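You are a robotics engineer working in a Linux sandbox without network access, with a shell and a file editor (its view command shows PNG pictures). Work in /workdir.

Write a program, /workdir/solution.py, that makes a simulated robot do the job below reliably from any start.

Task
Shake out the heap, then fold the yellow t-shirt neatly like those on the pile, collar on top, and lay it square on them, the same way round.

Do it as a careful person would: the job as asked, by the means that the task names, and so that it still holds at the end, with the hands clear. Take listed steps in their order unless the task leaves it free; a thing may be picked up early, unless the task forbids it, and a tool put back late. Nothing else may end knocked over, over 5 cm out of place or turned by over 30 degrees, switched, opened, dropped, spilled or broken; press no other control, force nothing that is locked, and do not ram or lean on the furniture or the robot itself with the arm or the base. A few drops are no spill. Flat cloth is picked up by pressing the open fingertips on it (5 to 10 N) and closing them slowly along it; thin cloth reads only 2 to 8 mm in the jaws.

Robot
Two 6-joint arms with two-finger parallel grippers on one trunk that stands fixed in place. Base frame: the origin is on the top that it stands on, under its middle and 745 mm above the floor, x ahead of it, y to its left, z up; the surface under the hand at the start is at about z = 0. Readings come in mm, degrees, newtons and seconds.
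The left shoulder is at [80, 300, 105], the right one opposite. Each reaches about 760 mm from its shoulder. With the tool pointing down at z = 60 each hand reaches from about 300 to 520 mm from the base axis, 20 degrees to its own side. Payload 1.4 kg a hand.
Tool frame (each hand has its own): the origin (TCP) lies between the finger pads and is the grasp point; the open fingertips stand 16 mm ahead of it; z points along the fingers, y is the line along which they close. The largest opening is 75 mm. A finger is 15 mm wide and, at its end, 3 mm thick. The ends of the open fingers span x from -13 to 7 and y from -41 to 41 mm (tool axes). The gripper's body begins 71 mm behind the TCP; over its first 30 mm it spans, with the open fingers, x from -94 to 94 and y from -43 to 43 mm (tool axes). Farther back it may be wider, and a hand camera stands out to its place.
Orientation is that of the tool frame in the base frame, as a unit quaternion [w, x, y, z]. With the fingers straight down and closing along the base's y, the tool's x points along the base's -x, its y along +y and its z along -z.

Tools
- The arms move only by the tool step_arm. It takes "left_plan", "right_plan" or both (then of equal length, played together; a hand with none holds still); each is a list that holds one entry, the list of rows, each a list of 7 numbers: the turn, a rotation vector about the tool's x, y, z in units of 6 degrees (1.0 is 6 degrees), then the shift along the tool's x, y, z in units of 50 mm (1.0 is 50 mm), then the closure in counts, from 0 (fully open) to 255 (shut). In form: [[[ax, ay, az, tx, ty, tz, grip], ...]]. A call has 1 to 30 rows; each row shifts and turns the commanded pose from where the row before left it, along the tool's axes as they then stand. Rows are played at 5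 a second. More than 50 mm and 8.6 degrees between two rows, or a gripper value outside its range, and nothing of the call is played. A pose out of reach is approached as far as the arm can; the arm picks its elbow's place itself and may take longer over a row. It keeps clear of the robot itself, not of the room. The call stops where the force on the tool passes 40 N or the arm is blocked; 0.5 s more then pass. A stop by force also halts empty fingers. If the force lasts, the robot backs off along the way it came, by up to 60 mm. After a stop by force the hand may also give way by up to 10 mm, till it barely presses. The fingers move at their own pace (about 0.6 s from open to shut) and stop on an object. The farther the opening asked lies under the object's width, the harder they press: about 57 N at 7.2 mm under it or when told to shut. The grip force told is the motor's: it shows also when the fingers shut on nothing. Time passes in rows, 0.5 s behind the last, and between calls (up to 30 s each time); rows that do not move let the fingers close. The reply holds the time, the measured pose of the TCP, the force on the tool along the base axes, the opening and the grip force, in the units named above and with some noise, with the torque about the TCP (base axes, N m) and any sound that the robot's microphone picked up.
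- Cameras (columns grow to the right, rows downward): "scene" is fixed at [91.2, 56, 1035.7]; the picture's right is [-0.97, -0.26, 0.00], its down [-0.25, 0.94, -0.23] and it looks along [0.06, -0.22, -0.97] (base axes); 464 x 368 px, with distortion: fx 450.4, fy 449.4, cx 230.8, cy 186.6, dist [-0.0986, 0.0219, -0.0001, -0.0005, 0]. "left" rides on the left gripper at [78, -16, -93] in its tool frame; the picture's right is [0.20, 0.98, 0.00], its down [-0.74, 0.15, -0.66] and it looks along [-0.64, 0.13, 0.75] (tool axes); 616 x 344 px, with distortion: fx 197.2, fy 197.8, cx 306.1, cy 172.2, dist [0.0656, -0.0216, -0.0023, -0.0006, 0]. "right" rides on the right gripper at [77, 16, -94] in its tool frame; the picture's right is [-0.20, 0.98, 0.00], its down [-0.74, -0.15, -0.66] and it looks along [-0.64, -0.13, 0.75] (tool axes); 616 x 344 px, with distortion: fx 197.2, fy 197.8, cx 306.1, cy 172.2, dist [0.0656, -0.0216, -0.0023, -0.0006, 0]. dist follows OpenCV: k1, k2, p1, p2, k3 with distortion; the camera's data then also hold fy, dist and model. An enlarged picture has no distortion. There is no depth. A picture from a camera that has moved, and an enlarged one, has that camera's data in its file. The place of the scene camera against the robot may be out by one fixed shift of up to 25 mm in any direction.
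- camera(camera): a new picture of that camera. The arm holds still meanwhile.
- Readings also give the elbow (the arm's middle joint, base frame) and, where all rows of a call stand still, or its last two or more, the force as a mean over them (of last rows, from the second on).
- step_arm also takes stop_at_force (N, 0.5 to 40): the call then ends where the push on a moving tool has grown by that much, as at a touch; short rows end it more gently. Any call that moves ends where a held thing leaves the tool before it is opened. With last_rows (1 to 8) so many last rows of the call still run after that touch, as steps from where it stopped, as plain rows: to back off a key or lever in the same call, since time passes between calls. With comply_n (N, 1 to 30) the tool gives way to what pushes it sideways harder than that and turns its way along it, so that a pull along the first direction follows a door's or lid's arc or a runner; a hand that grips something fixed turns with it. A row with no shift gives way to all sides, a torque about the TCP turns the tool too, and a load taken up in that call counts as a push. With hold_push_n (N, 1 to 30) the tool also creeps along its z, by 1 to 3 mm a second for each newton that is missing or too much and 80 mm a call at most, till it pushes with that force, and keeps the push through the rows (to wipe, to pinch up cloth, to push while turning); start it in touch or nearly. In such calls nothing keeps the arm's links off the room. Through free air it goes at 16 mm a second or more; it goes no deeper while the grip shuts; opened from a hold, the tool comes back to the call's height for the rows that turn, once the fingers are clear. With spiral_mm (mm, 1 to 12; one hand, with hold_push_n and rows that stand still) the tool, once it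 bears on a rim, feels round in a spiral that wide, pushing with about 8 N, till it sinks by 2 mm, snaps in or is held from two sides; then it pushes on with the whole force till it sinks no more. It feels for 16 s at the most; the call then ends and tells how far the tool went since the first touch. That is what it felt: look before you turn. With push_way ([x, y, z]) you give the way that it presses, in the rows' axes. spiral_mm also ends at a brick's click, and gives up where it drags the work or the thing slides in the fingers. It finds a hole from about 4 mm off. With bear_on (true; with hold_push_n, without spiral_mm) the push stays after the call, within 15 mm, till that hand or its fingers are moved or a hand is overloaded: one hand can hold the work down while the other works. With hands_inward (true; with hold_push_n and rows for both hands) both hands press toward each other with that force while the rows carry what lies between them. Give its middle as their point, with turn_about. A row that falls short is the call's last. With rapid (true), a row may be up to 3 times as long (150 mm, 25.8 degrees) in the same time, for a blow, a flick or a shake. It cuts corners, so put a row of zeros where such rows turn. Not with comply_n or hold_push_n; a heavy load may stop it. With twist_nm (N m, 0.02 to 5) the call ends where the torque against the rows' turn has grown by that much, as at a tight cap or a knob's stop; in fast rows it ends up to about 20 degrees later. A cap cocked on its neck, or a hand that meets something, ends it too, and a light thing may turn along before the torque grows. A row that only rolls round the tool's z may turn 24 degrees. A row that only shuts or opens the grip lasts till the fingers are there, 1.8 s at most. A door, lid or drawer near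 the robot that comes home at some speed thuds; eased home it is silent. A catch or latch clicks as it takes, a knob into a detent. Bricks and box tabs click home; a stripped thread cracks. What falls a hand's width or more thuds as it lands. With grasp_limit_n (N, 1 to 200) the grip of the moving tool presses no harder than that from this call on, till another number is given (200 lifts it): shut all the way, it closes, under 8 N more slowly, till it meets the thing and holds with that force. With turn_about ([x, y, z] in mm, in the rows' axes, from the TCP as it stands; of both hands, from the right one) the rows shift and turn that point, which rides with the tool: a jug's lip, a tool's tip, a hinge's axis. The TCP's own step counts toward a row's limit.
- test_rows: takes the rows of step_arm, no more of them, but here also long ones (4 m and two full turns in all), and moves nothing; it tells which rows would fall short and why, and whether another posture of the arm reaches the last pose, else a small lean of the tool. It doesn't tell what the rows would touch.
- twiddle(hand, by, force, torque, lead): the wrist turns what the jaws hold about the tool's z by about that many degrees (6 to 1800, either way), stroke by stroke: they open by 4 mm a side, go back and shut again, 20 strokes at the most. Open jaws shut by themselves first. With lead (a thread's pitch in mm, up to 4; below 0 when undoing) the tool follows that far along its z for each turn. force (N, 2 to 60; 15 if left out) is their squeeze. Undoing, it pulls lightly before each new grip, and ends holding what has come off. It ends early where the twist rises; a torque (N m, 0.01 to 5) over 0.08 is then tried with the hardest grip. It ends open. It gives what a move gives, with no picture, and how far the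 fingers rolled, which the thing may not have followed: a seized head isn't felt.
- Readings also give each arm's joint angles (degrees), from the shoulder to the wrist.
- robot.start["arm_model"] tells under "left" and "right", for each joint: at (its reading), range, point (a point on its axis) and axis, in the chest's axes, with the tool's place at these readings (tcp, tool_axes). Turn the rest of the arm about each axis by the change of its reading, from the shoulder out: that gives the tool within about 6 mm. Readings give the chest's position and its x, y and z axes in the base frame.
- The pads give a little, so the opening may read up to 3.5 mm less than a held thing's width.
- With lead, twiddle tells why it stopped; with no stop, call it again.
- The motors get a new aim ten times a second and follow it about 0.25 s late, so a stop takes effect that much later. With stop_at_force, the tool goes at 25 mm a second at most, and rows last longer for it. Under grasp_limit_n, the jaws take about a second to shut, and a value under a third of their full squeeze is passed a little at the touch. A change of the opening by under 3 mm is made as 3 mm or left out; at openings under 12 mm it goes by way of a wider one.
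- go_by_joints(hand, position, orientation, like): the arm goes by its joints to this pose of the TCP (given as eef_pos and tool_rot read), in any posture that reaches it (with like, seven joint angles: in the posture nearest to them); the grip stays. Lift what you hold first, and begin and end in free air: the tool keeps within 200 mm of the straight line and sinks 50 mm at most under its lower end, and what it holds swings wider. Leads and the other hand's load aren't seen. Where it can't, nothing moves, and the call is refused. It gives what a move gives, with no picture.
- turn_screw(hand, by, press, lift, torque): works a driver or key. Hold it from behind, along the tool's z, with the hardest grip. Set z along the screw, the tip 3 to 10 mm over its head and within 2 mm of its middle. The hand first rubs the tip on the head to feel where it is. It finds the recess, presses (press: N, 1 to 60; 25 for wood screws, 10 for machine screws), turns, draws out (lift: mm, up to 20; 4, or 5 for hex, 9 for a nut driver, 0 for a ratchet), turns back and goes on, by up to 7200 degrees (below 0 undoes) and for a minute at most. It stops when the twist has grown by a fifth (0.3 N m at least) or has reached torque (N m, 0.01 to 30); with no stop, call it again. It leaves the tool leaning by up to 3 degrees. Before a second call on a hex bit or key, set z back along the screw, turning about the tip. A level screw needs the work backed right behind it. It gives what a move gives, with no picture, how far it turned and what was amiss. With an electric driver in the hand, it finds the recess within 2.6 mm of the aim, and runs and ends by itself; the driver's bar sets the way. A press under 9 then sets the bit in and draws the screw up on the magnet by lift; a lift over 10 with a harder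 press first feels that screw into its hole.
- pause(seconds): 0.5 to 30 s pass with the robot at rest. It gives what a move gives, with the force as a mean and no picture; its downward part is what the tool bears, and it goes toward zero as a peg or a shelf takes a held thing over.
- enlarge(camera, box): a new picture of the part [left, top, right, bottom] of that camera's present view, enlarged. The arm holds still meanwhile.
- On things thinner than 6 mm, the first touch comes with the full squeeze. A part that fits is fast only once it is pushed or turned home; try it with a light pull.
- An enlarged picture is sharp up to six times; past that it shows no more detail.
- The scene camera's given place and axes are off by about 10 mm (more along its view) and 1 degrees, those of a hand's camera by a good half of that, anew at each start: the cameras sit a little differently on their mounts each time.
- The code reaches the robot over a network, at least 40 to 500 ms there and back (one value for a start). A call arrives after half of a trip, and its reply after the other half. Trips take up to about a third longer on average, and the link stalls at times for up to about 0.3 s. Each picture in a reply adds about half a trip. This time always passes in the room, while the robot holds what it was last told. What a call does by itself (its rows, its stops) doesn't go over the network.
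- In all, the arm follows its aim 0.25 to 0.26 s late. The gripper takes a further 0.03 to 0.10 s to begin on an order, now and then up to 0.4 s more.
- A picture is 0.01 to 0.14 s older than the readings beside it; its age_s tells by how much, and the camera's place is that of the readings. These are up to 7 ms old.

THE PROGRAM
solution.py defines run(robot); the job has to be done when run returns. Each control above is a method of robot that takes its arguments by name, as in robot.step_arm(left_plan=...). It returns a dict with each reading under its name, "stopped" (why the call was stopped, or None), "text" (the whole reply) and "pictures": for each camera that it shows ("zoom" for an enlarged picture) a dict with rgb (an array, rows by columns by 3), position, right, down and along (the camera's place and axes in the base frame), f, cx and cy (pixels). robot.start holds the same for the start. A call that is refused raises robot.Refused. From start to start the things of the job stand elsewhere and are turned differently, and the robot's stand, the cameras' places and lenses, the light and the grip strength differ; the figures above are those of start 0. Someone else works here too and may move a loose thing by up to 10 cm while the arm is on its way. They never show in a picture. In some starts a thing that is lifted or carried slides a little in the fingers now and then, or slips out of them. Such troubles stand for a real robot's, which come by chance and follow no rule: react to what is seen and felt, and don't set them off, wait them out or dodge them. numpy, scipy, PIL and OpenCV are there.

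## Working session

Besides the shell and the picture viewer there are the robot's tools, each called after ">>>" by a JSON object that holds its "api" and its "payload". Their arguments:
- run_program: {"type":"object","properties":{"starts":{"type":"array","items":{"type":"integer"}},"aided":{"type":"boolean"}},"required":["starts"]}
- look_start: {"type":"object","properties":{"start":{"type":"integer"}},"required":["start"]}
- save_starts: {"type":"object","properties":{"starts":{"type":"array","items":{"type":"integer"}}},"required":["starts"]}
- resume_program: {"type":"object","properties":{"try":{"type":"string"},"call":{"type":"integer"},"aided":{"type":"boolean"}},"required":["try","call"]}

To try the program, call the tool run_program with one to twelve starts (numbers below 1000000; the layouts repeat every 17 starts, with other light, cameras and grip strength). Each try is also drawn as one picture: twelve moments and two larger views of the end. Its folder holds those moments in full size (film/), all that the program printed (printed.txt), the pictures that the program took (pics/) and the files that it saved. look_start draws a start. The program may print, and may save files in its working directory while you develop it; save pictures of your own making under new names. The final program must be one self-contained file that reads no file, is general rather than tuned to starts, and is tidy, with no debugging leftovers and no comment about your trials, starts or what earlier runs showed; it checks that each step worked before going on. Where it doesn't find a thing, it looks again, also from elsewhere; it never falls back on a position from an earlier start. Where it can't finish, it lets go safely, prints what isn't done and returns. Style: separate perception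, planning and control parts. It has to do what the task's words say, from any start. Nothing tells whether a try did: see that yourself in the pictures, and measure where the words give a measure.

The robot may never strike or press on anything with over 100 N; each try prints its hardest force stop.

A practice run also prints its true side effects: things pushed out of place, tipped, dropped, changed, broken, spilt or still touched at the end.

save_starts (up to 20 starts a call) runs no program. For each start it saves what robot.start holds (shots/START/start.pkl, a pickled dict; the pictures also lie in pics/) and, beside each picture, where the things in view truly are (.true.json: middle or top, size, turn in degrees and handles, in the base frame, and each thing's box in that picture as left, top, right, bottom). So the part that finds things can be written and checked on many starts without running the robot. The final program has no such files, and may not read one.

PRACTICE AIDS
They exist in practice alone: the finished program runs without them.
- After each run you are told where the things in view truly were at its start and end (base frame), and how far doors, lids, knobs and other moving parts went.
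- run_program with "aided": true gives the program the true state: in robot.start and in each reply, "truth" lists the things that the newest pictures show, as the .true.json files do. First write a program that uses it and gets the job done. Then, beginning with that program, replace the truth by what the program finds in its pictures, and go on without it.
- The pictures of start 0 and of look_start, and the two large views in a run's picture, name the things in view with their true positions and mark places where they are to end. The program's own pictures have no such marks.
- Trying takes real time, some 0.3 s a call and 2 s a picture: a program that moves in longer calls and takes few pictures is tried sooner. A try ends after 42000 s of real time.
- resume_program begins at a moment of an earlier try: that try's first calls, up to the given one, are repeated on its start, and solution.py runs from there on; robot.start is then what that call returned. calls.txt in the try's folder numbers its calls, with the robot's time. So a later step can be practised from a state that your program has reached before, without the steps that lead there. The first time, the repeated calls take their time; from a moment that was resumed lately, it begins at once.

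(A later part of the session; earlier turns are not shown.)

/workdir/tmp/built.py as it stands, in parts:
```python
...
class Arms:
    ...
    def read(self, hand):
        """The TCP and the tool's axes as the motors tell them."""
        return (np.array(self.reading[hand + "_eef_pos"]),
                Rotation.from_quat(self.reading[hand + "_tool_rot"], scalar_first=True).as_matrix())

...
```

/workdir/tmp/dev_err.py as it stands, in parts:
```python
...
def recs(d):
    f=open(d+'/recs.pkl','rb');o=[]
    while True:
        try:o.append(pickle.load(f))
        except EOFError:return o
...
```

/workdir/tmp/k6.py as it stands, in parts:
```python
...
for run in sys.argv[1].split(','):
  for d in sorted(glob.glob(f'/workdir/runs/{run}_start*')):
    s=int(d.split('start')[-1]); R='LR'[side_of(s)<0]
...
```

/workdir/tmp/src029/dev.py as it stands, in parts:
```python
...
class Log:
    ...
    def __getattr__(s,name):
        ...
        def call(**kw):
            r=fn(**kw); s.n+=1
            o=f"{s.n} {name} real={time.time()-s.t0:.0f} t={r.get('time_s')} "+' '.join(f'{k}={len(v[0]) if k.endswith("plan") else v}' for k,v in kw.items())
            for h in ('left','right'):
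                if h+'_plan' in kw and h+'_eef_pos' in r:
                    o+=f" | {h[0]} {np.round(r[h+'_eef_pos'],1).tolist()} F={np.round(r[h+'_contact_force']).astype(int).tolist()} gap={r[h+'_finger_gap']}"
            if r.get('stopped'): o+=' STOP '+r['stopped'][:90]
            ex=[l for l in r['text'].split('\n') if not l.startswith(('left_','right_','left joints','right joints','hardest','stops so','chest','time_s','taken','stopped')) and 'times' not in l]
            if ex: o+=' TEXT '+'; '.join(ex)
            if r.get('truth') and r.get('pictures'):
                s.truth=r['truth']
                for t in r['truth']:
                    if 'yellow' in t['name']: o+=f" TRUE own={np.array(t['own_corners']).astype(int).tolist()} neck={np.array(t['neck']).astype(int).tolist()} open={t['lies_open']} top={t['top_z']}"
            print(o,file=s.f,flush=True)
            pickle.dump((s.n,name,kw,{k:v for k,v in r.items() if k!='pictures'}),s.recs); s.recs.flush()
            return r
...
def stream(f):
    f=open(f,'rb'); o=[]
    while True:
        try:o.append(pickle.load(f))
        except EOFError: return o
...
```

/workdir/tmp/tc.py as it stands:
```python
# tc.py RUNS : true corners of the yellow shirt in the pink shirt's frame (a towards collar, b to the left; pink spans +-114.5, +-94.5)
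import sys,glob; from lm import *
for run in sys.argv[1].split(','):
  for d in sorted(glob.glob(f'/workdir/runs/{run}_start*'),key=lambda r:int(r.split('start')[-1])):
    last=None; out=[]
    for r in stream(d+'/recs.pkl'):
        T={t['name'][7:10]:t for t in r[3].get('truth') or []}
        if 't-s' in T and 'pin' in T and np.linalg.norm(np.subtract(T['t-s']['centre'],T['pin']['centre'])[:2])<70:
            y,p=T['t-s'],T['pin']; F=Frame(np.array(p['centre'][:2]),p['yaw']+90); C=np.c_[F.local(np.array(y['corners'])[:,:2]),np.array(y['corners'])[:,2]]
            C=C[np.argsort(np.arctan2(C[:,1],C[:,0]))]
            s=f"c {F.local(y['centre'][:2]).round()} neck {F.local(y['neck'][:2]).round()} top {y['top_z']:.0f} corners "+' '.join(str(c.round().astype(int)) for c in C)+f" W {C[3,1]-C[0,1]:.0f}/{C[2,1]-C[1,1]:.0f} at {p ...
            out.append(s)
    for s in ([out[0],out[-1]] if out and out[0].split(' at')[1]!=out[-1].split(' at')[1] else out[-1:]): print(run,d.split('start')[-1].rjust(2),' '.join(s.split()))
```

>>> {"api": "run_program", "payload": {"starts": [136,137,138,141,149,139,140,142,143,145,146,150], "aided": true}}

```text
start 136: the program ran to its end; ended at 415 s after 315 calls; force stops 0; side effects: shirt board was pushed out of place; picture: runs/029_start136/film.png
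truly, at the start (base frame, mm): yellow t-shirt middle [237.0, -42.0, 28.0], its own corners (two of the hem, then the upper outer ends) [[299.0, -62.0, 2.0], [273.0, 26.0, 2.0], [243.0, 54.0, 1.0], [279.0, -126.0, 1.0]], the middle of its top edge [137.0, -19.0, 2.0], 21% lying open; folded pink t-shirt middle [345.0, -627.0, 39.0], turned 105.0 degrees; folded green t-shirt middle [335.0, -640.0, 18.0], turned 102.0 degrees; shirt board middle [341.0, -633.0, 4.0], turned 103.0 degrees
truly, at the end (base frame, mm): yellow t-shirt middle [378.0, -646.0, 44.0], its own corners (two of the hem, then the upper outer ends) [[282.0, -694.0, 11.0], [317.0, -622.0, 60.0], [361.0, -673.0, 28.0], [314.0, -630.0, 64.0]], the middle of its top edge [269.0, -671.0, 11.0], 21% lying open; folded pink t-shirt middle [363.0, -546.0, 39.0], turned 93.0 degrees; folded green t-shirt middle [352.0, -552.0, 18.0], turned 90.0 degrees; shirt board middle [358.0, -551.0, 4.0], turned 92.0 degrees

start 137: the program ran to its end; ended at 491 s after 305 calls; force stops 0; side effects: none; picture: runs/029_start137/film.png
truly, at the start (base frame, mm): yellow t-shirt middle [217.0, -106.0, 28.0], its own corners (two of the hem, then the upper outer ends) [[277.0, -133.0, 2.0], [261.0, -42.0, 2.0], [234.0, -11.0, 1.0], [250.0, -194.0, 1.0]], the middle of its top edge [121.0, -72.0, 2.0], 21% lying open; folded pink t-shirt middle [385.0, -597.0, 39.0], turned 109.0 degrees; folded green t-shirt middle [376.0, -607.0, 18.0], turned 106.0 degrees; shirt board middle [382.0, -603.0, 4.0], turned 108.0 degrees
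truly, at the end (base frame, mm): yellow t-shirt middle [420.0, -589.0, 66.0], its own corners (two of the hem, then the upper outer ends) [[362.0, -637.0, 57.0], [341.0, -567.0, 51.0], [391.0, -600.0, 67.0], [356.0, -554.0, 72.0]], the middle of its top edge [299.0, -607.0, 51.0], 26% lying open; folded pink t-shirt middle [395.0, -594.0, 39.0], turned 107.0 degrees; folded green t-shirt middle [386.0, -606.0, 18.0], turned 105.0 degrees; shirt board middle [391.0, -601.0, 4.0], turned 106.0 degrees

start 138: the program ran to its end; ended at 513 s after 345 calls; force stops 0; side effects: none; picture: runs/029_start138/film.png
truly, at the start (base frame, mm): yellow t-shirt middle [227.0, -41.0, 28.0], its own corners (two of the hem, then the upper outer ends) [[288.0, -63.0, 2.0], [266.0, 26.0, 2.0], [237.0, 55.0, 1.0], [265.0, -126.0, 1.0]], the middle of its top edge [128.0, -13.0, 2.0], 21% lying open; folded pink t-shirt middle [316.0, -535.0, 39.0], turned 67.0 degrees; folded green t-shirt middle [307.0, -540.0, 18.0], turned 65.0 degrees; shirt board middle [310.0, -538.0, 4.0], turned 66.0 degrees
truly, at the end (base frame, mm): yellow t-shirt middle [322.0, -522.0, 63.0], its own corners (two of the hem, then the upper outer ends) [[225.0, -565.0, 51.0], [270.0, -444.0, 53.0], [273.0, -451.0, 72.0], [273.0, -485.0, 67.0]], the middle of its top edge [209.0, -484.0, 51.0], 28% lying open; folded pink t-shirt middle [308.0, -523.0, 39.0], turned 77.0 degrees; folded green t-shirt middle [298.0, -523.0, 18.0], turned 75.0 degrees; shirt board middle [302.0, -527.0, 4.0], turned 76.0 degrees

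start 141: the program ran to its end; ended at 427 s after 317 calls; force stops 0; side effects: none; picture: runs/029_start141/film.png
truly, at the start (base frame, mm): yellow t-shirt middle [187.0, 80.0, 28.0], its own corners (two of the hem, then the upper outer ends) [[245.0, 50.0, 2.0], [234.0, 142.0, 2.0], [209.0, 174.0, 1.0], [214.0, -9.0, 1.0]], the middle of its top edge [93.0, 120.0, 2.0], 21% lying open; folded pink t-shirt middle [309.0, -489.0, 39.0], turned 89.0 degrees; folded green t-shirt middle [299.0, -491.0, 18.0], turned 86.0 degrees; shirt board middle [303.0, -493.0, 4.0], turned 88.0 degrees
truly, at the end (base frame, mm): yellow t-shirt middle [312.0, -479.0, 64.0], its own corners (two of the hem, then the upper outer ends) [[228.0, -516.0, 51.0], [281.0, -456.0, 61.0], [287.0, -518.0, 67.0], [246.0, -441.0, 55.0]], the middle of its top edge [187.0, -456.0, 33.0], 29% lying open; folded pink t-shirt middle [308.0, -476.0, 39.0], turned 88.0 degrees; folded green t-shirt middle [298.0, -478.0, 18.0], turned 86.0 degrees; shirt board middle [303.0, -481.0, 4.0], turned 87.0 degrees

start 149: the program ran to its end; ended at 410 s after 318 calls; force stops 0; side effects: none; picture: runs/029_start149/film.png
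truly, at the start (base frame, mm): yellow t-shirt middle [180.0, -20.0, 28.0], its own corners (two of the hem, then the upper outer ends) [[241.0, -44.0, 2.0], [222.0, 46.0, 2.0], [194.0, 76.0, 1.0], [216.0, -106.0, 1.0]], the middle of its top edge [83.0, 10.0, 2.0], 20% lying open; folded pink t-shirt middle [403.0, -598.0, 39.0], turned 60.0 degrees; folded green t-shirt middle [395.0, -601.0, 18.0], turned 58.0 degrees; shirt board middle [396.0, -599.0, 4.0], turned 59.0 degrees
truly, at the end (base frame, mm): yellow t-shirt middle [437.0, -605.0, 66.0], its own corners (two of the hem, then the upper outer ends) [[350.0, -583.0, 53.0], [386.0, -559.0, 67.0], [477.0, -577.0, 68.0], [386.0, -554.0, 70.0]], the middle of its top edge [322.0, -560.0, 51.0], 26% lying open; folded pink t-shirt middle [414.0, -592.0, 39.0], turned 64.0 degrees; folded green t-shirt middle [405.0, -596.0, 18.0], turned 61.0 degrees; shirt board middle [407.0, -594.0, 4.0], turned 63.0 degrees

start 139: the program ran to its end; ended at 446 s after 338 calls; force stops 0; side effects: none; picture: runs/029_start139/film.png
truly, at the start (base frame, mm): yellow t-shirt middle [270.0, 39.0, 28.0], its own corners (two of the hem, then the upper outer ends) [[205.0, 37.0, 2.0], [259.0, -38.0, 2.0], [296.0, -54.0, 1.0], [203.0, 104.0, 1.0]], the middle of its top edge [372.0, 50.0, 2.0], 20% lying open; folded pink t-shirt middle [94.0, 536.0, 39.0], turned -92.0 degrees; folded green t-shirt middle [104.0, 537.0, 18.0], turned -95.0 degrees; shirt board middle [100.0, 540.0, 4.0], turned -93.0 degrees
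truly, at the end (base frame, mm): yellow t-shirt middle [97.0, 552.0, 62.0], its own corners (two of the hem, then the upper outer ends) [[166.0, 606.0, 67.0], [187.0, 464.0, 58.0], [136.0, 589.0, 64.0], [176.0, 541.0, 58.0]], the middle of its top edge [209.0, 536.0, 51.0], 30% lying open

start 140: the program ran to its end; ended at 579 s after 455 calls; force stops 1, the hardest at 40 N; side effects: none; picture: runs/029_start140/film.png
truly, at the start (base frame, mm): yellow t-shirt middle [233.0, 14.0, 28.0], its own corners (two of the hem, then the upper outer ends) [[169.0, 4.0, 2.0], [231.0, -64.0, 2.0], [270.0, -76.0, 1.0], [159.0, 70.0, 1.0]], the middle of its top edge [333.0, 36.0, 2.0], 21% lying open; folded pink t-shirt middle [76.0, 579.0, 39.0], turned -92.0 degrees; folded green t-shirt middle [86.0, 580.0, 18.0], turned -95.0 degrees; shirt board middle [81.0, 583.0, 4.0], turned -93.0 degrees
truly, at the end (base frame, mm): yellow t-shirt middle [86.0, 594.0, 61.0], its own corners (two of the hem, then the upper outer ends) [[126.0, 659.0, 51.0], [97.0, 482.0, 9.0], [132.0, 639.0, 62.0], [158.0, 607.0, 64.0]], the middle of its top edge [201.0, 568.0, 51.0], 33% lying open

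start 142: the program ran to its end; ended at 760 s after 601 calls; force stops 0; side effects: pressed on leaflet shelf with the arm or base; picture: runs/029_start142/film.png
truly, at the start (base frame, mm): yellow t-shirt middle [320.0, 35.0, 28.0], its own corners (two of the hem, then the upper outer ends) [[264.0, 70.0, 2.0], [267.0, -22.0, 2.0], [288.0, -57.0, 1.0], [301.0, 126.0, 1.0]], the middle of its top edge [410.0, -14.0, 2.0], 20% lying open; folded pink t-shirt middle [183.0, 564.0, 39.0], turned -59.0 degrees; folded green t-shirt middle [188.0, 569.0, 18.0], turned -61.0 degrees; shirt board middle [185.0, 571.0, 4.0], turned -60.0 degrees
truly, at the end (base frame, mm): yellow t-shirt middle [306.0, -103.0, 14.0], its own corners (two of the hem, then the upper outer ends) [[301.0, -193.0, 17.0], [405.0, -192.0, 6.0], [338.0, -103.0, 31.0], [352.0, -141.0, 5.0]], the middle of its top edge [308.0, -213.0, 2.0], 28% lying open; folded pink t-shirt middle [187.0, 573.0, 39.0], turned -63.0 degrees; folded green t-shirt middle [194.0, 578.0, 18.0], turned -65.0 degrees; shirt board middle [190.0, 580.0, 4.0], turned -64.0 degrees

start 143: the program ran to its end; ended at 447 s after 371 calls; force stops 0; side effects: shirt board was pushed out of place; picture: runs/029_start143/film.png
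truly, at the start (base frame, mm): yellow t-shirt middle [325.0, 90.0, 28.0], its own corners (two of the hem, then the upper outer ends) [[260.0, 91.0, 2.0], [309.0, 14.0, 2.0], [346.0, -5.0, 1.0], [262.0, 158.0, 1.0]], the middle of its top edge [427.0, 94.0, 2.0], 21% lying open; folded pink t-shirt middle [172.0, 663.0, 39.0], turned -69.0 degrees; folded green t-shirt middle [181.0, 672.0, 18.0], turned -72.0 degrees; shirt board middle [175.0, 670.0, 4.0], turned -70.0 degrees
truly, at the end (base frame, mm): yellow t-shirt middle [258.0, 646.0, 47.0], its own corners (two of the hem, then the upper outer ends) [[315.0, 699.0, 40.0], [368.0, 591.0, 58.0], [279.0, 695.0, 34.0], [316.0, 660.0, 61.0]], the middle of its top edge [362.0, 680.0, 36.0], 26% lying open; folded pink t-shirt middle [291.0, 570.0, 39.0], turned -74.0 degrees; folded green t-shirt middle [300.0, 582.0, 18.0], turned -77.0 degrees; shirt board middle [294.0, 576.0, 4.0], turned -76.0 degrees

start 145: the program ran to its end; ended at 445 s after 330 calls; force stops 0; side effects: none; picture: runs/029_start145/film.png
truly, at the start (base frame, mm): yellow t-shirt middle [258.0, 33.0, 28.0], its own corners (two of the hem, then the upper outer ends) [[205.0, 72.0, 2.0], [202.0, -20.0, 2.0], [222.0, -56.0, 1.0], [245.0, 126.0, 1.0]], the middle of its top edge [345.0, -20.0, 2.0], 21% lying open
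truly, at the end (base frame, mm): yellow t-shirt middle [53.0, 588.0, 62.0], its own corners (two of the hem, then the upper outer ends) [[147.0, 622.0, 57.0], [132.0, 508.0, 55.0], [111.0, 625.0, 66.0], [109.0, 558.0, 68.0]], the middle of its top edge [157.0, 581.0, 51.0], 28% lying open

start 146: the program ran to its end; ended at 606 s after 422 calls; force stops 1, the hardest at 48 N; side effects: none; picture: runs/029_start146/film.png
truly, at the start (base frame, mm): yellow t-shirt middle [233.0, 32.0, 28.0], its own corners (two of the hem, then the upper outer ends) [[170.0, 49.0, 2.0], [199.0, -38.0, 2.0], [230.0, -65.0, 1.0], [188.0, 114.0, 1.0]], the middle of its top edge [333.0, 12.0, 2.0], 20% lying open; folded pink t-shirt middle [96.0, 604.0, 39.0], turned -92.0 degrees; folded green t-shirt middle [106.0, 605.0, 18.0], turned -94.0 degrees; shirt board middle [101.0, 608.0, 4.0], turned -93.0 degrees
truly, at the end (base frame, mm): yellow t-shirt middle [106.0, 620.0, 62.0], its own corners (two of the hem, then the upper outer ends) [[166.0, 668.0, 58.0], [194.0, 559.0, 54.0], [153.0, 686.0, 51.0], [172.0, 596.0, 63.0]], the middle of its top edge [221.0, 608.0, 51.0], 29% lying open

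start 150: the program ran to its end; ended at 473 s after 323 calls; force stops 0; side effects: none; picture: runs/029_start150/film.png
truly, at the start (base frame, mm): yellow t-shirt middle [235.0, 43.0, 28.0], its own corners (two of the hem, then the upper outer ends) [[171.0, 58.0, 2.0], [203.0, -28.0, 2.0], [235.0, -54.0, 1.0], [187.0, 123.0, 1.0]], the middle of its top edge [336.0, 26.0, 2.0], 20% lying open; folded pink t-shirt middle [68.0, 576.0, 39.0], turned -90.0 degrees; folded green t-shirt middle [78.0, 579.0, 18.0], turned -93.0 degrees
truly, at the end (base frame, mm): yellow t-shirt middle [79.0, 584.0, 61.0], its own corners (two of the hem, then the upper outer ends) [[155.0, 662.0, 57.0], [152.0, 489.0, 53.0], [122.0, 627.0, 59.0], [180.0, 579.0, 51.0]], the middle of its top edge [193.0, 545.0, 45.0], 31% lying open
```

```bash
cd /workdir; cd tmp; cat sum.sh; python k2.py 029; python k1.py 029 0.8
```

```text
# sum.sh RUN [regex]
for d in $(ls -d /workdir/runs/$1_* | sort -t t -k3 -n); do echo "== ${d##*/}"; grep -E "${2:-STOP|SLIP|Setback|NoWay|Error|Refused|reach}" $d/log.txt | grep -v "stop_at_force\|raise \|left the tool" | cut -c1-${3:-260}; done
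029 136  |    2,  -8   24,   6 W 150 154 169 177 166 L437 |  425,  -9  370,  14 W 172 176 175 L224 |  406, -44  362,  37 W 152 167 177 L246
029 137  |   40,   8   19,  33 W 139 159 176 174 181 L432 |  379, -29  406,  43 W 185 175 177 L220 |  366, -31  365,  44 W 174 172 179 L237
029 138  |    2,  -5   29,  30 W 160 171 179 181 184 L444 |  414, -25  381,  21 W 186 182 183 L228 |  395, -59  383,  72 W 171 172 182 L251
029 141  |   25,   1   36,   5 W 155 171 181 184 183 L438 |  405, -16  383,   9 W 184 183 186 L230 |  393, -44  339,  16 W 167  58 178 L266
029 149  |    6,  -5   22,  -2 W 157 167 170 183 174 L444 |  408, -31  358,  12 W 169 175 180 L227 |  391, -28  369,   6 W 166 163 168 L253
029 139  |   20, -12    1,  20 W 163 165 172 177 178 L447 |  372, -16  412,  53 W 185 193 200 L233 |  379, -62  411,  79 W 185 197 216 L236
029 140  |   35, -83   72,   6 W 125 157 179 175 166 L429 |  370, -55  343,  78 W 217 223 184 L222 |  343, -62  330, 114 W 194 231 206 L246
029 143  |   28,   8    4,  33 W 156 156 171 177 178 L451 |  379,  -9  425,  38 W 182 188 189 L227 |  396, -19  414,  77 W 179 188 197 L238
029 145  |    4, -26   11,   2 W 160 163 164 169 167 L446 |  397, -19  392,  51 W 179 183 187 L226 |  408, -57  411,  59 W 189 198 211 L230
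029 146  |    7, -10   13,  18 W 153 156 160 161 162 L442 |  398, -16  402,  20 W 168 169 173 L232 |  390, -48  420,  58 W 159 181 204 L236
029 150  |   30,  -5    3,  11 W 156 157 165 168 171 L448 |  382, -36  405,  69 W 179 186 196 L231 |  392, -81  397,  92 W 170 194 214 L242
029 136 fold    9 collar    8 right  -13 left    4 size [246. 180.] h,i,A,B [[83, 47], [40, -36], [10, 32], [41, -42]]
029 137 fold   12 collar   -5 right    0 left    2 size [236. 191.] h,i,A,B [[44, 32], [44, -43], [4, 1], [24, -53]]
029 138 fold   15 collar    8 right   -5 left    2 size [252. 185.] h,i,A,B [[70, 62], [55, -68], [51, -63], [43, -29]]
029 141 fold   -4 collar   41 right    0 left   -3 size [267. 186.] h,i,A,B [[80, 44], [25, -15], [20, 41], [62, -34]]
029 149 fold   23 collar    2 right    4 left   -9 size [254. 184.] h,i,A,B [[61, 20], [41, -15], [-48, -40], [43, -19]]
029 139 fold    5 collar    2 right   19 left   11 size [236. 219.] h,i,A,B [[58, 60], [89, -80], [29, 41], [73, -5]]
029 140 fold  -10 collar   26 right   31 left   16 size [245. 236.] h,i,A,B [[30, 63], [14, -113], [36, 43], [64, 12]]
029 143 fold   13 collar   -4 right   -4 left   18 size [238. 202.] h,i,A,B [[61, 30], [82, -66], [29, 43], [54, -26]]
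029 145 fold    7 collar   -7 right   18 left    6 size [230. 213.] h,i,A,B [[82, 54], [84, -62], [45, 49], [52, -23]]
029 146 fold   18 collar   -8 right    7 left   14 size [238. 210.] h,i,A,B [[52, 54], [85, -52], [38, 71], [61, -18]]
029 150 fold   -4 collar   17 right   20 left    9 size [242. 218.] h,i,A,B [[75, 83], [80, -90], [43, 46], [106, 2]]
```

View /workdir/tmp/a.png

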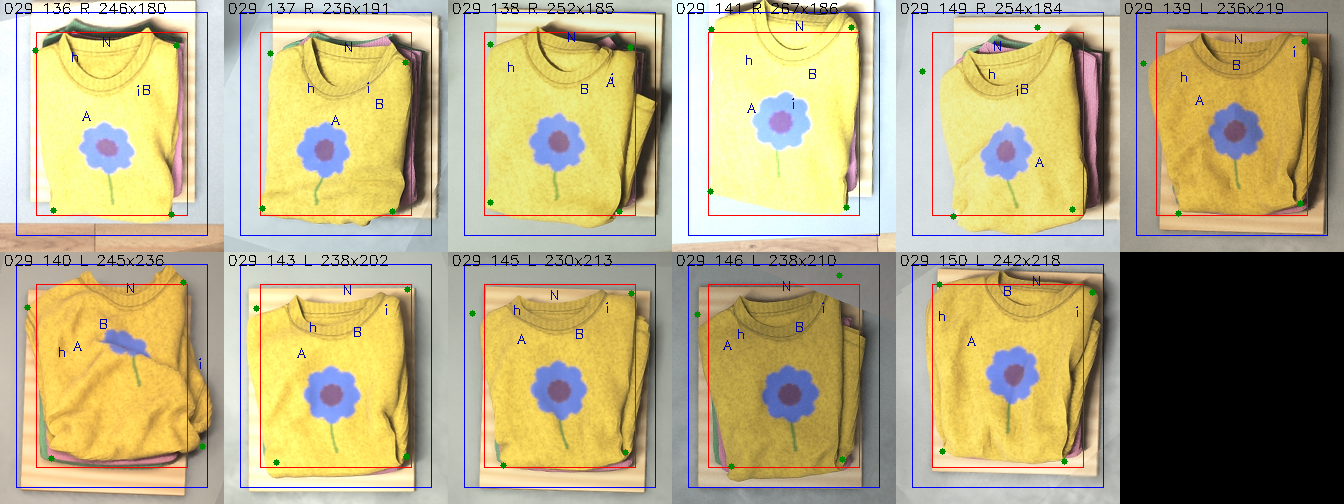

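```bash
cd /workdir/tmp; for s in 136 143 137; do echo == $s; grep "hold_push\|^# back\|^# margins" ../runs/029_start$s/log.txt | sed 's/step_arm real=[0-9]* //; s/hold_push_n=25.0//' | cut -c1-190; done; python tc.py 029; bash sum.sh 029 "STOP|Setback|Missed|Slipped|one by" 200
```

```text
== 136
257 t=329.8 right_plan=24  | r [382.7, -467.0, 52.6] F=[-1, -10, 29] gap=74.1
258 t=333.4 right_plan=14  | r [392.1, -250.4, 50.8] F=[-1, -11, 27] gap=74.4
259 t=334.6 right_plan=3  | r [381.5, -235.1, 50.6] F=[6, -9, 30] gap=74.4
260 t=335.6 right_plan=2  | r [373.2, -228.1, 51.1] F=[8, -6, 30] gap=75.0
261 t=337.2 right_plan=5  | r [383.0, -234.1, 55.8] F=[2, 1, 24] gap=74.7
# margins [16.  -7.5 10.   5.5] [292.8   6.8] [('t-s', 407.0, -233.0, 93.0), ('pin', 392.0, -231.0, 91.0), ('gre', 382.0, -236.0, 89.0), ('oar', 387.0, -237.0, 90.0)]
294 t=385.1 right_plan=24  | r [360.8, -397.2, 73.1] F=[2, 10, 25] gap=74.1
295 t=388.5 right_plan=14  | r [353.6, -581.1, 61.6] F=[0, 8, 21] gap=75.0
296 t=390.0 right_plan=4  | r [351.4, -630.5, 61.0] F=[0, 10, 22] gap=75.0
297 t=390.8 right_plan=1  | r [350.2, -630.9, 60.3] F=[4, 7, 24] gap=75.0
298 t=392.2 right_plan=4  | r [357.1, -621.4, 62.0] F=[-8, -2, 33] gap=75.0
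# back [21.  48.8] [('t-s', 379.0, -609.0, 93.0), ('pin', 363.0, -546.0, 93.0), ('gre', 352.0, -551.0, 90.0), ('oar', 358.0, -550.0, 92.0)]
305 t=404.1 right_plan=15  | r [356.6, -623.2, 69.0] F=[1, 2, 15] gap=75.0
306 t=405.1 right_plan=2  | r [354.5, -626.0, 66.5] F=[4, 4, 18] gap=75.0
307 t=405.9 right_plan=1  | r [351.9, -628.4, 64.8] F=[4, 4, 17] gap=75.0
308 t=407.2 right_plan=3  | r [359.2, -624.0, 62.5] F=[-9, 3, 26] gap=75.0
# back [25.2 24.2] [('t-s', 378.0, -646.0, 97.0), ('pin', 363.0, -546.0, 93.0), ('gre', 352.0, -552.0, 90.0), ('oar', 358.0, -551.0, 92.0)]
== 143
323 t=378.5 left_plan=24  | l [317.1, 640.7, 63.3] F=[-6, 6, 23] gap=74.1
324 t=383.9 left_plan=24  | l [407.7, 267.0, 59.0] F=[-1, 9, 24] gap=74.3
325 t=386.3 left_plan=9  | l [421.3, 133.6, 59.7] F=[-2, 9, 20] gap=74.3
326 t=387.0 left_plan=1  | l [422.1, 125.3, 59.5] F=[-2, 10, 23] gap=74.3
327 t=387.8 left_plan=1  | l [421.5, 128.4, 58.4] F=[2, 0, 24] gap=74.7
# margins [ 6.4  7.8 15.6 10.9] [311.3  -3.4] [('t-s', 416.0, 132.0, 88.0), ('pin', 423.0, 134.0, -88.0), ('gre', 433.0, 140.0, -90.0), ('oar', 428.0, 140.0, -89.0)]
368 t=435.8 left_plan=24  | l [407.6, 285.8, 65.1] F=[0, -7, 17] gap=75.0
369 t=441.3 left_plan=24  | l [328.0, 627.2, 62.8] F=[2, -6, 26] gap=75.0
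370 t=444.2 left_plan=9  | l [248.5, 690.3, 71.7] F=[0, 1, 9] gap=75.0 STOP stopped in row 9 (left hand): the arm was blocked; the commanded pose is now the measured 
    arms.play({hand: np.vstack([np.tile(path[0], (7, 1)), path])}, hold_push_n=PILE_PRESS)
== 137
257 t=408.3 right_plan=24  | r [406.8, -429.6, 51.0] F=[0, -9, 26] gap=74.1
258 t=411.2 right_plan=10  | r [404.4, -284.1, 50.3] F=[0, -10, 28] gap=74.1
259 t=412.8 right_plan=4  | r [386.7, -263.3, 49.7] F=[9, -7, 30] gap=74.9
260 t=414.0 right_plan=2  | r [373.7, -256.1, 51.0] F=[10, -5, 32] gap=74.9
261 t=416.1 right_plan=6  | r [385.3, -261.2, 55.4] F=[0, -1, 25] gap=74.9
# margins [18.2  4.8 -2.4  5.5] [289.2  15.2] [('t-s', 424.0, -263.0, 93.0), ('pin', 399.0, -263.0, 94.0), ('gre', 386.0, -271.0, 92.0), ('oar', 394.0, -269.0, 93.0)]
295 t=474.7 right_plan=24  | r [393.1, -437.7, 74.3] F=[-1, 8, 22] gap=74.1
296 t=477.7 right_plan=10  | r [385.1, -583.7, 75.1] F=[-1, 8, 24] gap=73.8
297 t=478.9 right_plan=2  | r [384.0, -598.8, 75.0] F=[0, 8, 24] gap=73.8
298 t=480.1 right_plan=2  | r [388.7, -594.9, 73.6] F=[-5, 5, 25] gap=74.1
# back [13.7  2.3] [('t-s', 420.0, -589.0, 92.0), ('pin', 395.0, -594.0, 107.0), ('gre', 386.0, -606.0, 105.0), ('oar', 391.0, -601.0, 106.0)]
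029 136 c [-11. 2.] neck [101. 8.] top 102 corners [-82 -73 71] [ 97 -81 59] [90 95 55] [-80 79 57] W 152/176 at [392.0, -231.0]
029 136 c [-12. 64.] neck [106. 79.] top 93 corners [-101 -14 82] [100 -6 59] [ 95 134 9] [-110 120 22] W 134/140 at [363.0, -546.0]
029 137 c [-21. 1.] neck [ 96. -14.] top 106 corners [-79 -80 65] [ 76 -87 61] [86 84 55] [-76 91 75] W 170/171 at [399.0, -263.0]
029 137 c [-25. 3.] neck [ 96. -16.] top 92 corners [-109 -72 69] [ 99 -67 58] [87 83 54] [-108 93 78] W 165/150 at [395.0, -594.0]
029 138 c [-9. -5.] neck [108. -12.] top 101 corners [-94 -80 63] [ 96 -87 48] [101 88 52] [-71 83 58] W 163/175 at [359.0, -235.0]
029 138 c [-13. -4.] neck [105. -16.] top 92 corners [-110 -75 73] [ 95 -88 50] [96 90 49] [-99 89 64] W 164/178 at [308.0, -523.0]
029 139 c [-7. 1.] neck [106. -6.] top 95 corners [-91 -75 88] [104 -90 70] [ 84 101 54] [-94 71 81] W 146/192 at [411.0, 158.0]
029 139 c [-7. -0.] neck [106. -9.] top 84 corners [-101 -89 71] [104 -91 71] [ 77 109 58] [-114 68 66] W 157/200 at [104.0, 552.0]
029 140 c [-7. -5.] neck [109. -22.] top 97 corners [ -75 -112 50] [117 -90 60] [ 84 105 52] [-99 67 91] W 180/195 at [409.0, 144.0]
029 140 c [-5. -5.] neck [112. -23.] top 90 corners [ -91 -112 48] [118 -91 56] [ 92 105 48] [-101 76 73] W 188/196 at [91.0, 599.0]
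029 141 c [18. 3.] neck [131. -19.] top 118 corners [-59 -74 74] [139 -83 36] [127 90 26] [-47 88 82] W 162/173 at [365.0, -238.0]
029 141 c [-4. 3.] neck [122. -16.] top 85 corners [-104 -79 77] [121 -82 47] [116 93 46] [-85 93 64] W 172/175 at [308.0, -476.0]
029 143 c [-6. -1.] neck [107. -12.] top 94 corners [-62 -93 63] [108 -88 61] [ 84 100 66] [-88 77 87] W 170/188 at [423.0, 134.0]
029 143 c [-10. 54.] neck [104. 58.] top 98 corners [-84 -36 82] [ 74 -58 53] [ 84 137 10] [-116 116 26] W 152/195 at [358.0, 522.0]
029 145 c [-6. 1.] neck [101. 8.] top 93 corners [-88 -76 83] [102 -89 59] [ 78 109 43] [-100 73 79] W 149/198 at [426.0, 141.0]
029 145 c [-7. 4.] neck [97. 13.] top 87 corners [-89 -85 67] [104 -79 74] [ 80 108 37] [-113 73 53] W 158/187 at [59.0, 583.0]
029 146 c [-4. 2.] neck [111. -2.] top 100 corners [-99 -71 84] [126 -69 58] [ 75 108 45] [-86 73 76] W 144/177 at [429.0, 126.0]
029 146 c [-7. 3.] neck [108. -1.] top 85 corners [-106 -74 71] [124 -68 56] [ 75 107 46] [-114 68 72] W 142/175 at [113.0, 617.0]
029 149 c [-22. 3.] neck [97. 14.] top 116 corners [-76 -81 69] [121 -36 53] [ 66 108 45] [-84 64 67] W 145/143 at [376.0, -232.0]
029 149 c [-26. 2.] neck [97. 12.] top 93 corners [-108 -82 79] [119 -40 51] [ 67 106 45] [-111 75 71] W 157/146 at [414.0, -592.0]
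029 150 c [3. 0.] neck [118. -34.] top 92 corners [-101 -65 87] [ 105 -106 47] [115 86 47] [-79 84 65] W 148/192 at [420.0, 171.0]
029 150 c [1. 1.] neck [117. -30.] top 87 corners [-108 -76 76] [ 101 -107 46] [112 88 49] [-98 81 53] W 157/195 at [78.0, 583.0]
== 029_start136
== 029_start137
== 029_start138
== 029_start139
== 029_start140
448 step_arm real=5586 t=569.8 left_plan=6 hold_push_n=25.0 | l [113.1, 588.3, 66.4] F=[2, 0, 7] gap=75.0 STOP stopped in row 6 (left hand): the force on the tool passed its limit at 40 N (the reading
== 029_start141
== 029_start142
# Missed the fingers did not catch the cloth
# Setback the hands cannot get to the cloth
584 step_arm real=6676 t=734.4 right_plan=12 left_plan=12 rapid=True | l [233.6, 33.4, 214.8] F=[-1, 0, 1] gap=54.4 | r [379.7, -124.6, 130.6] F=[6, 0, -2] gap=50.4 STOP stopped in row 8 (right hand):
a_head.Setback: stopped in row 8 (right hand): the arm was blocked (forearm on something outside); the commanded pose is now the measured one
585 step_arm real=6676 t=735.1 left_plan=9 right_plan=9 rapid=True | l [233.6, 33.5, 215.0] F=[1, 1, 0] gap=54.4 | r [379.4, -124.1, 129.7] F=[-1, -1, -2] gap=50.4 STOP stopped in row 1 (right hand): 
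601 step_arm real=6718 t=760.5 left_plan=11 right_plan=11 rapid=True | l [205.4, 510.5, 294.6] F=[0, 0, -1] gap=74.9 | r [379.1, -124.1, 131.1] F=[0, 0, 2] gap=74.9 STOP stopped in row 2 (right hand):
a_head.Setback: stopped in row 2 (right hand): the arm was blocked; the commanded pose is now the measured one
== 029_start143
# Missed the shirt has been moved
# Missed the fingers did not catch the cloth
370 step_arm real=4180 t=444.2 left_plan=9 hold_push_n=25.0 | l [248.5, 690.3, 71.7] F=[0, 1, 9] gap=75.0 STOP stopped in row 9 (left hand): the arm was blocked; the commanded pose is now the measured
a_head.Setback: stopped in row 9 (left hand): the arm was blocked; the commanded pose is now the measured one
== 029_start145
== 029_start146
49 step_arm real=129 t=87.9 left_plan=4 right_plan=4 | l [152.4, 104.4, 28.7] F=[-2, 1, 4] gap=42.5 | r [230.0, -71.2, 26.9] F=[0, 0, 0] gap=42.5 STOP stopped in row 4 (left hand): the force on the to
# Missed the fingers did not catch the cloth
== 029_start149
== 029_start150
```

```bash
cd /workdir/tmp; python - <<'EOF'
import glob,re,numpy as np
from dev import stream
EOF
cat > k9.py <<'EOF'
import sys; from lm import *
from scipy.spatial.transform import Rotation as R
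for run in sys.argv[1].split(','):
  for d in sorted(glob.glob(f'/workdir/runs/{run}_start*')):
    o=[];last=0
    for n,name,kw,r in stream(d+'/recs.pkl'):
        if name=='step_arm' and 'hold_push_n' in kw:
            h='left' if 'left_plan' in kw else 'right'
            if n-last>1: o.append('||')
            last=n
            if len(kw[h+'_plan'][0])<7: continue
            z=R.from_quat(r[h+'_tool_rot'],scalar_first=True).as_matrix()[:,2]; F=r[h+'_contact_force']
            o.append(f"y{abs(r[h+'_eef_pos'][1]):.0f} z{r[h+'_eef_pos'][2]:.0f} t{np.degrees(np.arccos(-z[2])):.0f} F{np.hypot(*F[:2]):.0f}/{F[2]:.0f};")
    if o: print(d.split('/')[-1].replace('_start',' '),*o)
EOF
python k9.py 026,028,029
```

```text
026 0 || y366 z53 t12 F9/26; || y487 z72 t9 F10/24;
026 11 || y288 z57 t9 F8/24; || y483 z73 t4 F8/20;
026 14 || y509 z60 t5 F8/26; y139 z58 t12 F9/24; || y379 z72 t5 F8/24; y593 z68 t13 F10/28; || y579 z74 t7 F8/26;
026 2 || y276 z58 t4 F8/20; || y480 z73 t10 F9/24;
026 3 || y453 z59 t2 F9/27; y131 z57 t8 F7/19; || y378 z73 t7 F11/24; y553 z68 t15 F12/31;
026 4 || y486 z59 t5 F9/24; y175 z55 t13 F8/24; || y424 z70 t7 F9/23; y583 z63 t15 F12/34;
026 5 || y265 z59 t5 F8/19; || y469 z76 t4 F8/22;
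026 6 || y424 z59 t6 F9/24; y156 z59 t11 F8/25; || y399 z73 t7 F8/24; y582 z71 t11 F9/24;
026 7 || y564 z61 t14 F8/22; y135 z62 t13 F7/20; || y390 z76 t11 F9/26; y719 z76 t28 F8/25; || y707 z77 t21 F3/24; || y707 z77 t21 F2/24;
026 8 || y316 z51 t11 F10/25; || y486 z73 t11 F7/15;
026 9 || y534 z60 t2 F9/24; y154 z56 t12 F9/23; || y411 z75 t6 F9/24; y610 z70 t15 F11/32; || y604 z75 t9 F5/24; || y603 z75 t9 F5/24;
028 103 || y335 z53 t11 F8/25; || y514 z72 t12 F8/18;
028 105 || y459 z59 t3 F9/25; y163 z58 t9 F8/20; || y393 z72 t7 F10/25; y554 z67 t15 F11/33;
028 108 || y421 z59 t5 F9/24; y150 z58 t10 F8/24; || y401 z72 t7 F10/25; y582 z69 t13 F9/26;
028 109 || y565 z61 t14 F8/24; y129 z61 t13 F8/20; || y366 z74 t13 F10/28; y717 z74 t28 F8/25;
028 111 || y536 z60 t3 F8/26; y148 z56 t13 F8/22; || y400 z73 t7 F9/23; y604 z70 t15 F11/31;
028 112 || y556 z61 t10 F10/29; y121 z60 t16 F9/24; || y365 z74 t9 F9/21; y641 z74 t15 F10/27;
028 114 || y303 z58 t10 F9/24; || y478 z75 t4 F9/18;
028 115 || y335 z53 t6 F9/26; || y484 z63 t13 F8/15; || y583 z63 t19 F8/12;
028 116 || y511 z59 t4 F9/25; y140 z57 t12 F8/22; || y392 z73 t5 F9/21; y594 z68 t13 F11/31;
028 117 || y242 z57 t5 F9/23; || y449 z73 t12 F8/21;
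028 118 || y443 z59 t7 F8/26; y153 z57 t15 F8/22; || y412 z72 t4 F8/19; y586 z68 t11 F8/23;
029 136 || y467 z53 t13 F10/29; y250 z51 t10 F11/27; || y397 z73 t6 F10/25; y581 z62 t24 F9/21; || y623 z69 t22 F3/15;
029 137 || y430 z51 t13 F9/26; y284 z50 t13 F10/28; || y438 z74 t14 F8/22; y584 z75 t22 F8/24;
029 138 || y361 z58 t6 F9/25; y243 z59 t3 F10/24; || y395 z74 t7 F11/27; y509 z73 t10 F9/25;
029 139 || y507 z59 t5 F10/24; y196 z57 t8 F8/27; || y317 z71 t10 F10/27; y554 z67 t14 F12/30;
029 140 || y536 z58 t1 F9/24; y231 z52 t11 F9/25; || y319 z66 t13 F8/23; y590 z58 t23 F10/26;
029 141 || y324 z59 t8 F10/26; || y405 z75 t6 F9/25;
029 142 || y501 z58 t5 F10/30; y160 z58 t10 F8/26; || y317 z58 t9 F10/27; y580 z56 t13 F11/30;
029 143 || y641 z63 t15 F8/23; y267 z59 t10 F9/24; y134 z60 t6 F9/20; || y286 z65 t17 F7/17; y627 z63 t23 F7/26; y690 z72 t38 F1/9;
029 145 || y567 z60 t3 F9/22; y284 z57 t3 F8/24; y145 z55 t12 F8/24; || y300 z73 t9 F10/28; y599 z69 t15 F9/29; y612 z70 t16 F12/35;
029 146 || y592 z60 t7 F10/21; y281 z54 t10 F10/26; y128 z57 t17 F10/25; || y294 z74 t10 F9/25; y616 z76 t11 F9/25; y644 z76 t16 F10/30;
029 149 || y444 z46 t19 F9/31; y256 z48 t13 F12/28; || y400 z72 t12 F8/24; y577 z72 t19 F8/19;
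029 150 || y544 z60 t6 F10/20; y265 z57 t4 F8/24; y155 z55 t12 F10/23; || y335 z70 t9 F9/26; y592 z66 t14 F10/30;Traceback (most recent call last):
  File "<stdin>", line 2, in <module>
ModuleNotFoundError: No module named 'dev'
```

View /workdir/runs/029_start143/film.png

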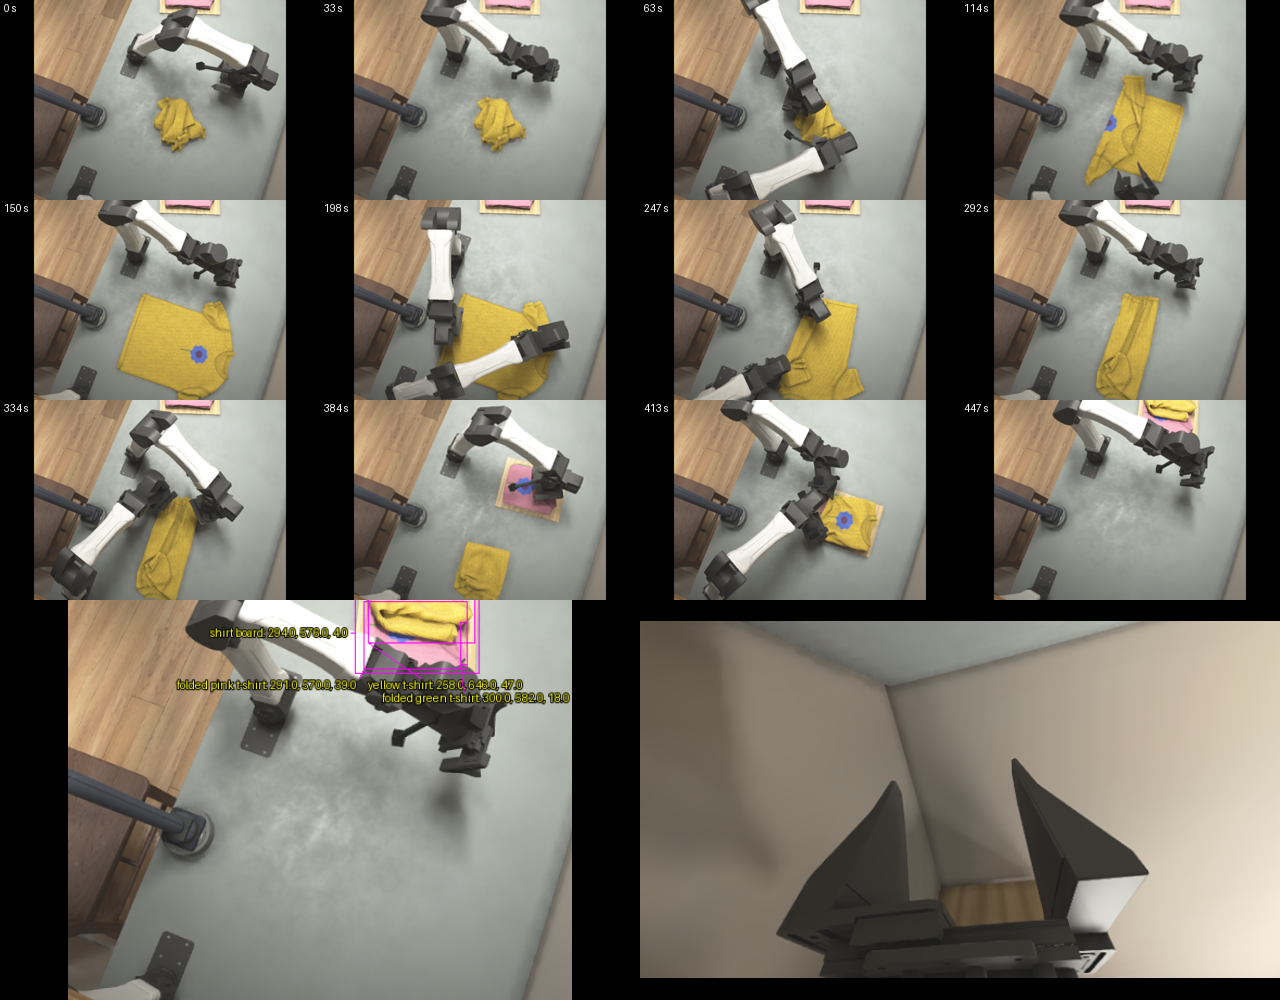

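```bash
cd /workdir/tmp; ls ../runs/029_start136 | tr '\n' ' '; python - <<'EOF'
import cv2,numpy as np
r=[]
for d in ('029_start136','028_start115','029_start137'):
    r.append(np.vstack([cv2.imread(f'/workdir/runs/{d}/probe_6_{n}.jpg') for n in ('above','home')]))
cv2.imwrite('a.png',np.hstack(r))
EOF
python - <<'EOF'
from lm import *
from scipy.spatial.transform import Rotation as R
for d in ('029_start136','029_start143','028_start115','029_start137','029_start149','028_start109'):
    for n,name,kw,r in stream(f'/workdir/runs/{d}/recs.pkl'):
        if name=='step_arm' and n>280:
            h='left' if 'left_plan' in kw else 'right'
            if 'hold_push_n' in kw and len(kw[h+'_plan'][0])>7:
                A=R.from_quat(r[h+'_tool_rot'],scalar_first=True).as_matrix(); print(d,n,np.array(r[h+'_eef_pos']),'y',np.round(A[:,1]*100),'z',np.round(A[:,2]*100),'F',r[h+'_contact_force'],r[h+'_ft_torque'], [l for l in r['text'].split('\n') if 'push' in l or 'crept' in l])
EOF
```

```text
calls.txt film film.png keep.pkl log.txt map_053_pile.png map_056_heap.png map_073_cuff.png map_116_cuff.png map_133_hem.png map_168_hem.png map_182_p2.png map_190_side.png map_203_p3.png map_211_side.png map_224_tuck.png map_243_p4.png map_250_half.png map_254_pile.png map_266_pile.png map_278_p5.png map_285_top.png maps.pkl pics printed.txt probe_2_held_left.jpg probe_2_held_right.jpg probe_2_opened_left.jpg probe_2_opened_right.jpg probe_2_pinched_left.jpg probe_2_pinched_right.jpg probe_3_held_left.jpg probe_3_held_right.jpg probe_3_opened_left.jpg probe_3_opened_right.jpg probe_3_pinched_left.jpg probe_3_pinched_right.jpg probe_4_held_left.jpg probe_4_held_right.jpg probe_4_opened_left.jpg probe_4_opened_right.jpg probe_4_pinched_left.jpg probe_4_pinched_right.jpg probe_5_held_left.jpg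 probe_5_held_right.jpg probe_5_opened_left.jpg probe_5_opened_right.jpg probe_5_pinched_left.jpg probe_5_pinched_right.jpg probe_6_above.jpg probe_6_home.jpg recs.pkl solution.py 029_start136 294 [ 360.8 -397.2   73.1] y [43. 90. 10.] z [  9.   7. -99.] F [1.6, 9.8, 25.3] [-0.65, 0.45, -0.16] []
029_start136 295 [ 353.6 -581.1   61.6] y [30. 93. 23.] z [ 40.  10. -91.] F [-0.2, 8.5, 21.0] [0.88, -0.24, 0.06] []
029_start136 305 [ 356.6 -623.2   69. ] y [71. 70.  7.] z [ 31. -22. -93.] F [1.2, 2.2, 14.8] [0.31, -0.23, 0.13] []
029_start143 323 [317.1 640.7  63.3] y [-55.  83.   6.] z [ 19.  19. -96.] F [-5.8, 5.7, 22.9] [-0.74, -0.3, -0.04] []
029_start143 324 [407.7 267.   59. ] y [-37.  93.  -7.] z [ 18.   0. -98.] F [-1.1, 8.8, 23.7] [-0.75, -0.21, 0.06] []
029_start143 325 [421.3 133.6  59.7] y [-29.  96.  -7.] z [ 11.  -4. -99.] F [-2.1, 8.7, 19.7] [-0.58, -0.12, 0.04] []
029_start143 368 [407.6 285.8  65.1] y [-41.  87. -28.] z [ 22. -20. -95.] F [0.5, -7.3, 17.3] [-0.51, -0.31, -0.05] []
029_start143 369 [328.  627.2  62.8] y [-55.  79. -28.] z [ 39.  -6. -92.] F [2.5, -6.1, 25.7] [-0.92, -0.53, -0.15] []
029_start143 370 [248.5 690.3  71.7] y [-58.  77. -26.] z [ 59.  18. -79.] F [0.0, 1.1, 8.9] [-0.32, -0.26, -0.01] []
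028_start115 291 [ 394.3 -483.5   63.1] y [46. 87. 19.] z [ 20.  10. -97.] F [-2.5, 7.4, 15.3] [0.59, -0.28, 0.08] []
028_start115 302 [ 410.5 -583.    62.8] y [63. 76. 15.] z [ 31.  -8. -95.] F [-1.7, 8.0, 12.1] [0.36, -0.3, 0.07] []
029_start137 295 [ 393.1 -437.7   74.3] y [37. 93.  8.] z [ 23.  -0. -97.] F [-0.7, 7.7, 21.8] [-0.49, 0.26, -0.17] []
029_start137 296 [ 385.1 -583.7   75.1] y [26. 96.  7.] z [ 37.  -3. -93.] F [-0.7, 8.0, 23.8] [-0.44, 0.25, -0.23] []
029_start149 308 [ 391.6 -399.6   71.9] y [38. 92. 12.] z [ 20.   4. -98.] F [-0.5, 8.0, 23.6] [-0.54, 0.19, -0.04] []
029_start149 309 [ 407.5 -576.8   71.5] y [50. 86. 10.] z [ 32.  -8. -94.] F [-1.8, 7.7, 18.8] [-0.18, 0.12, -0.02] []
028_start109 284 [377.2 365.7  74.2] y [-47.  86. -20.] z [ 18. -12. -98.] F [3.6, -8.9, 28.4] [0.76, 0.56, 0.05] []
028_start109 285 [193.  717.4  73.9] y [-58.  81.   1.] z [ 38.  28. -88.] F [7.9, -1.6, 24.8] [0.34, 0.22, -0.01] []
```

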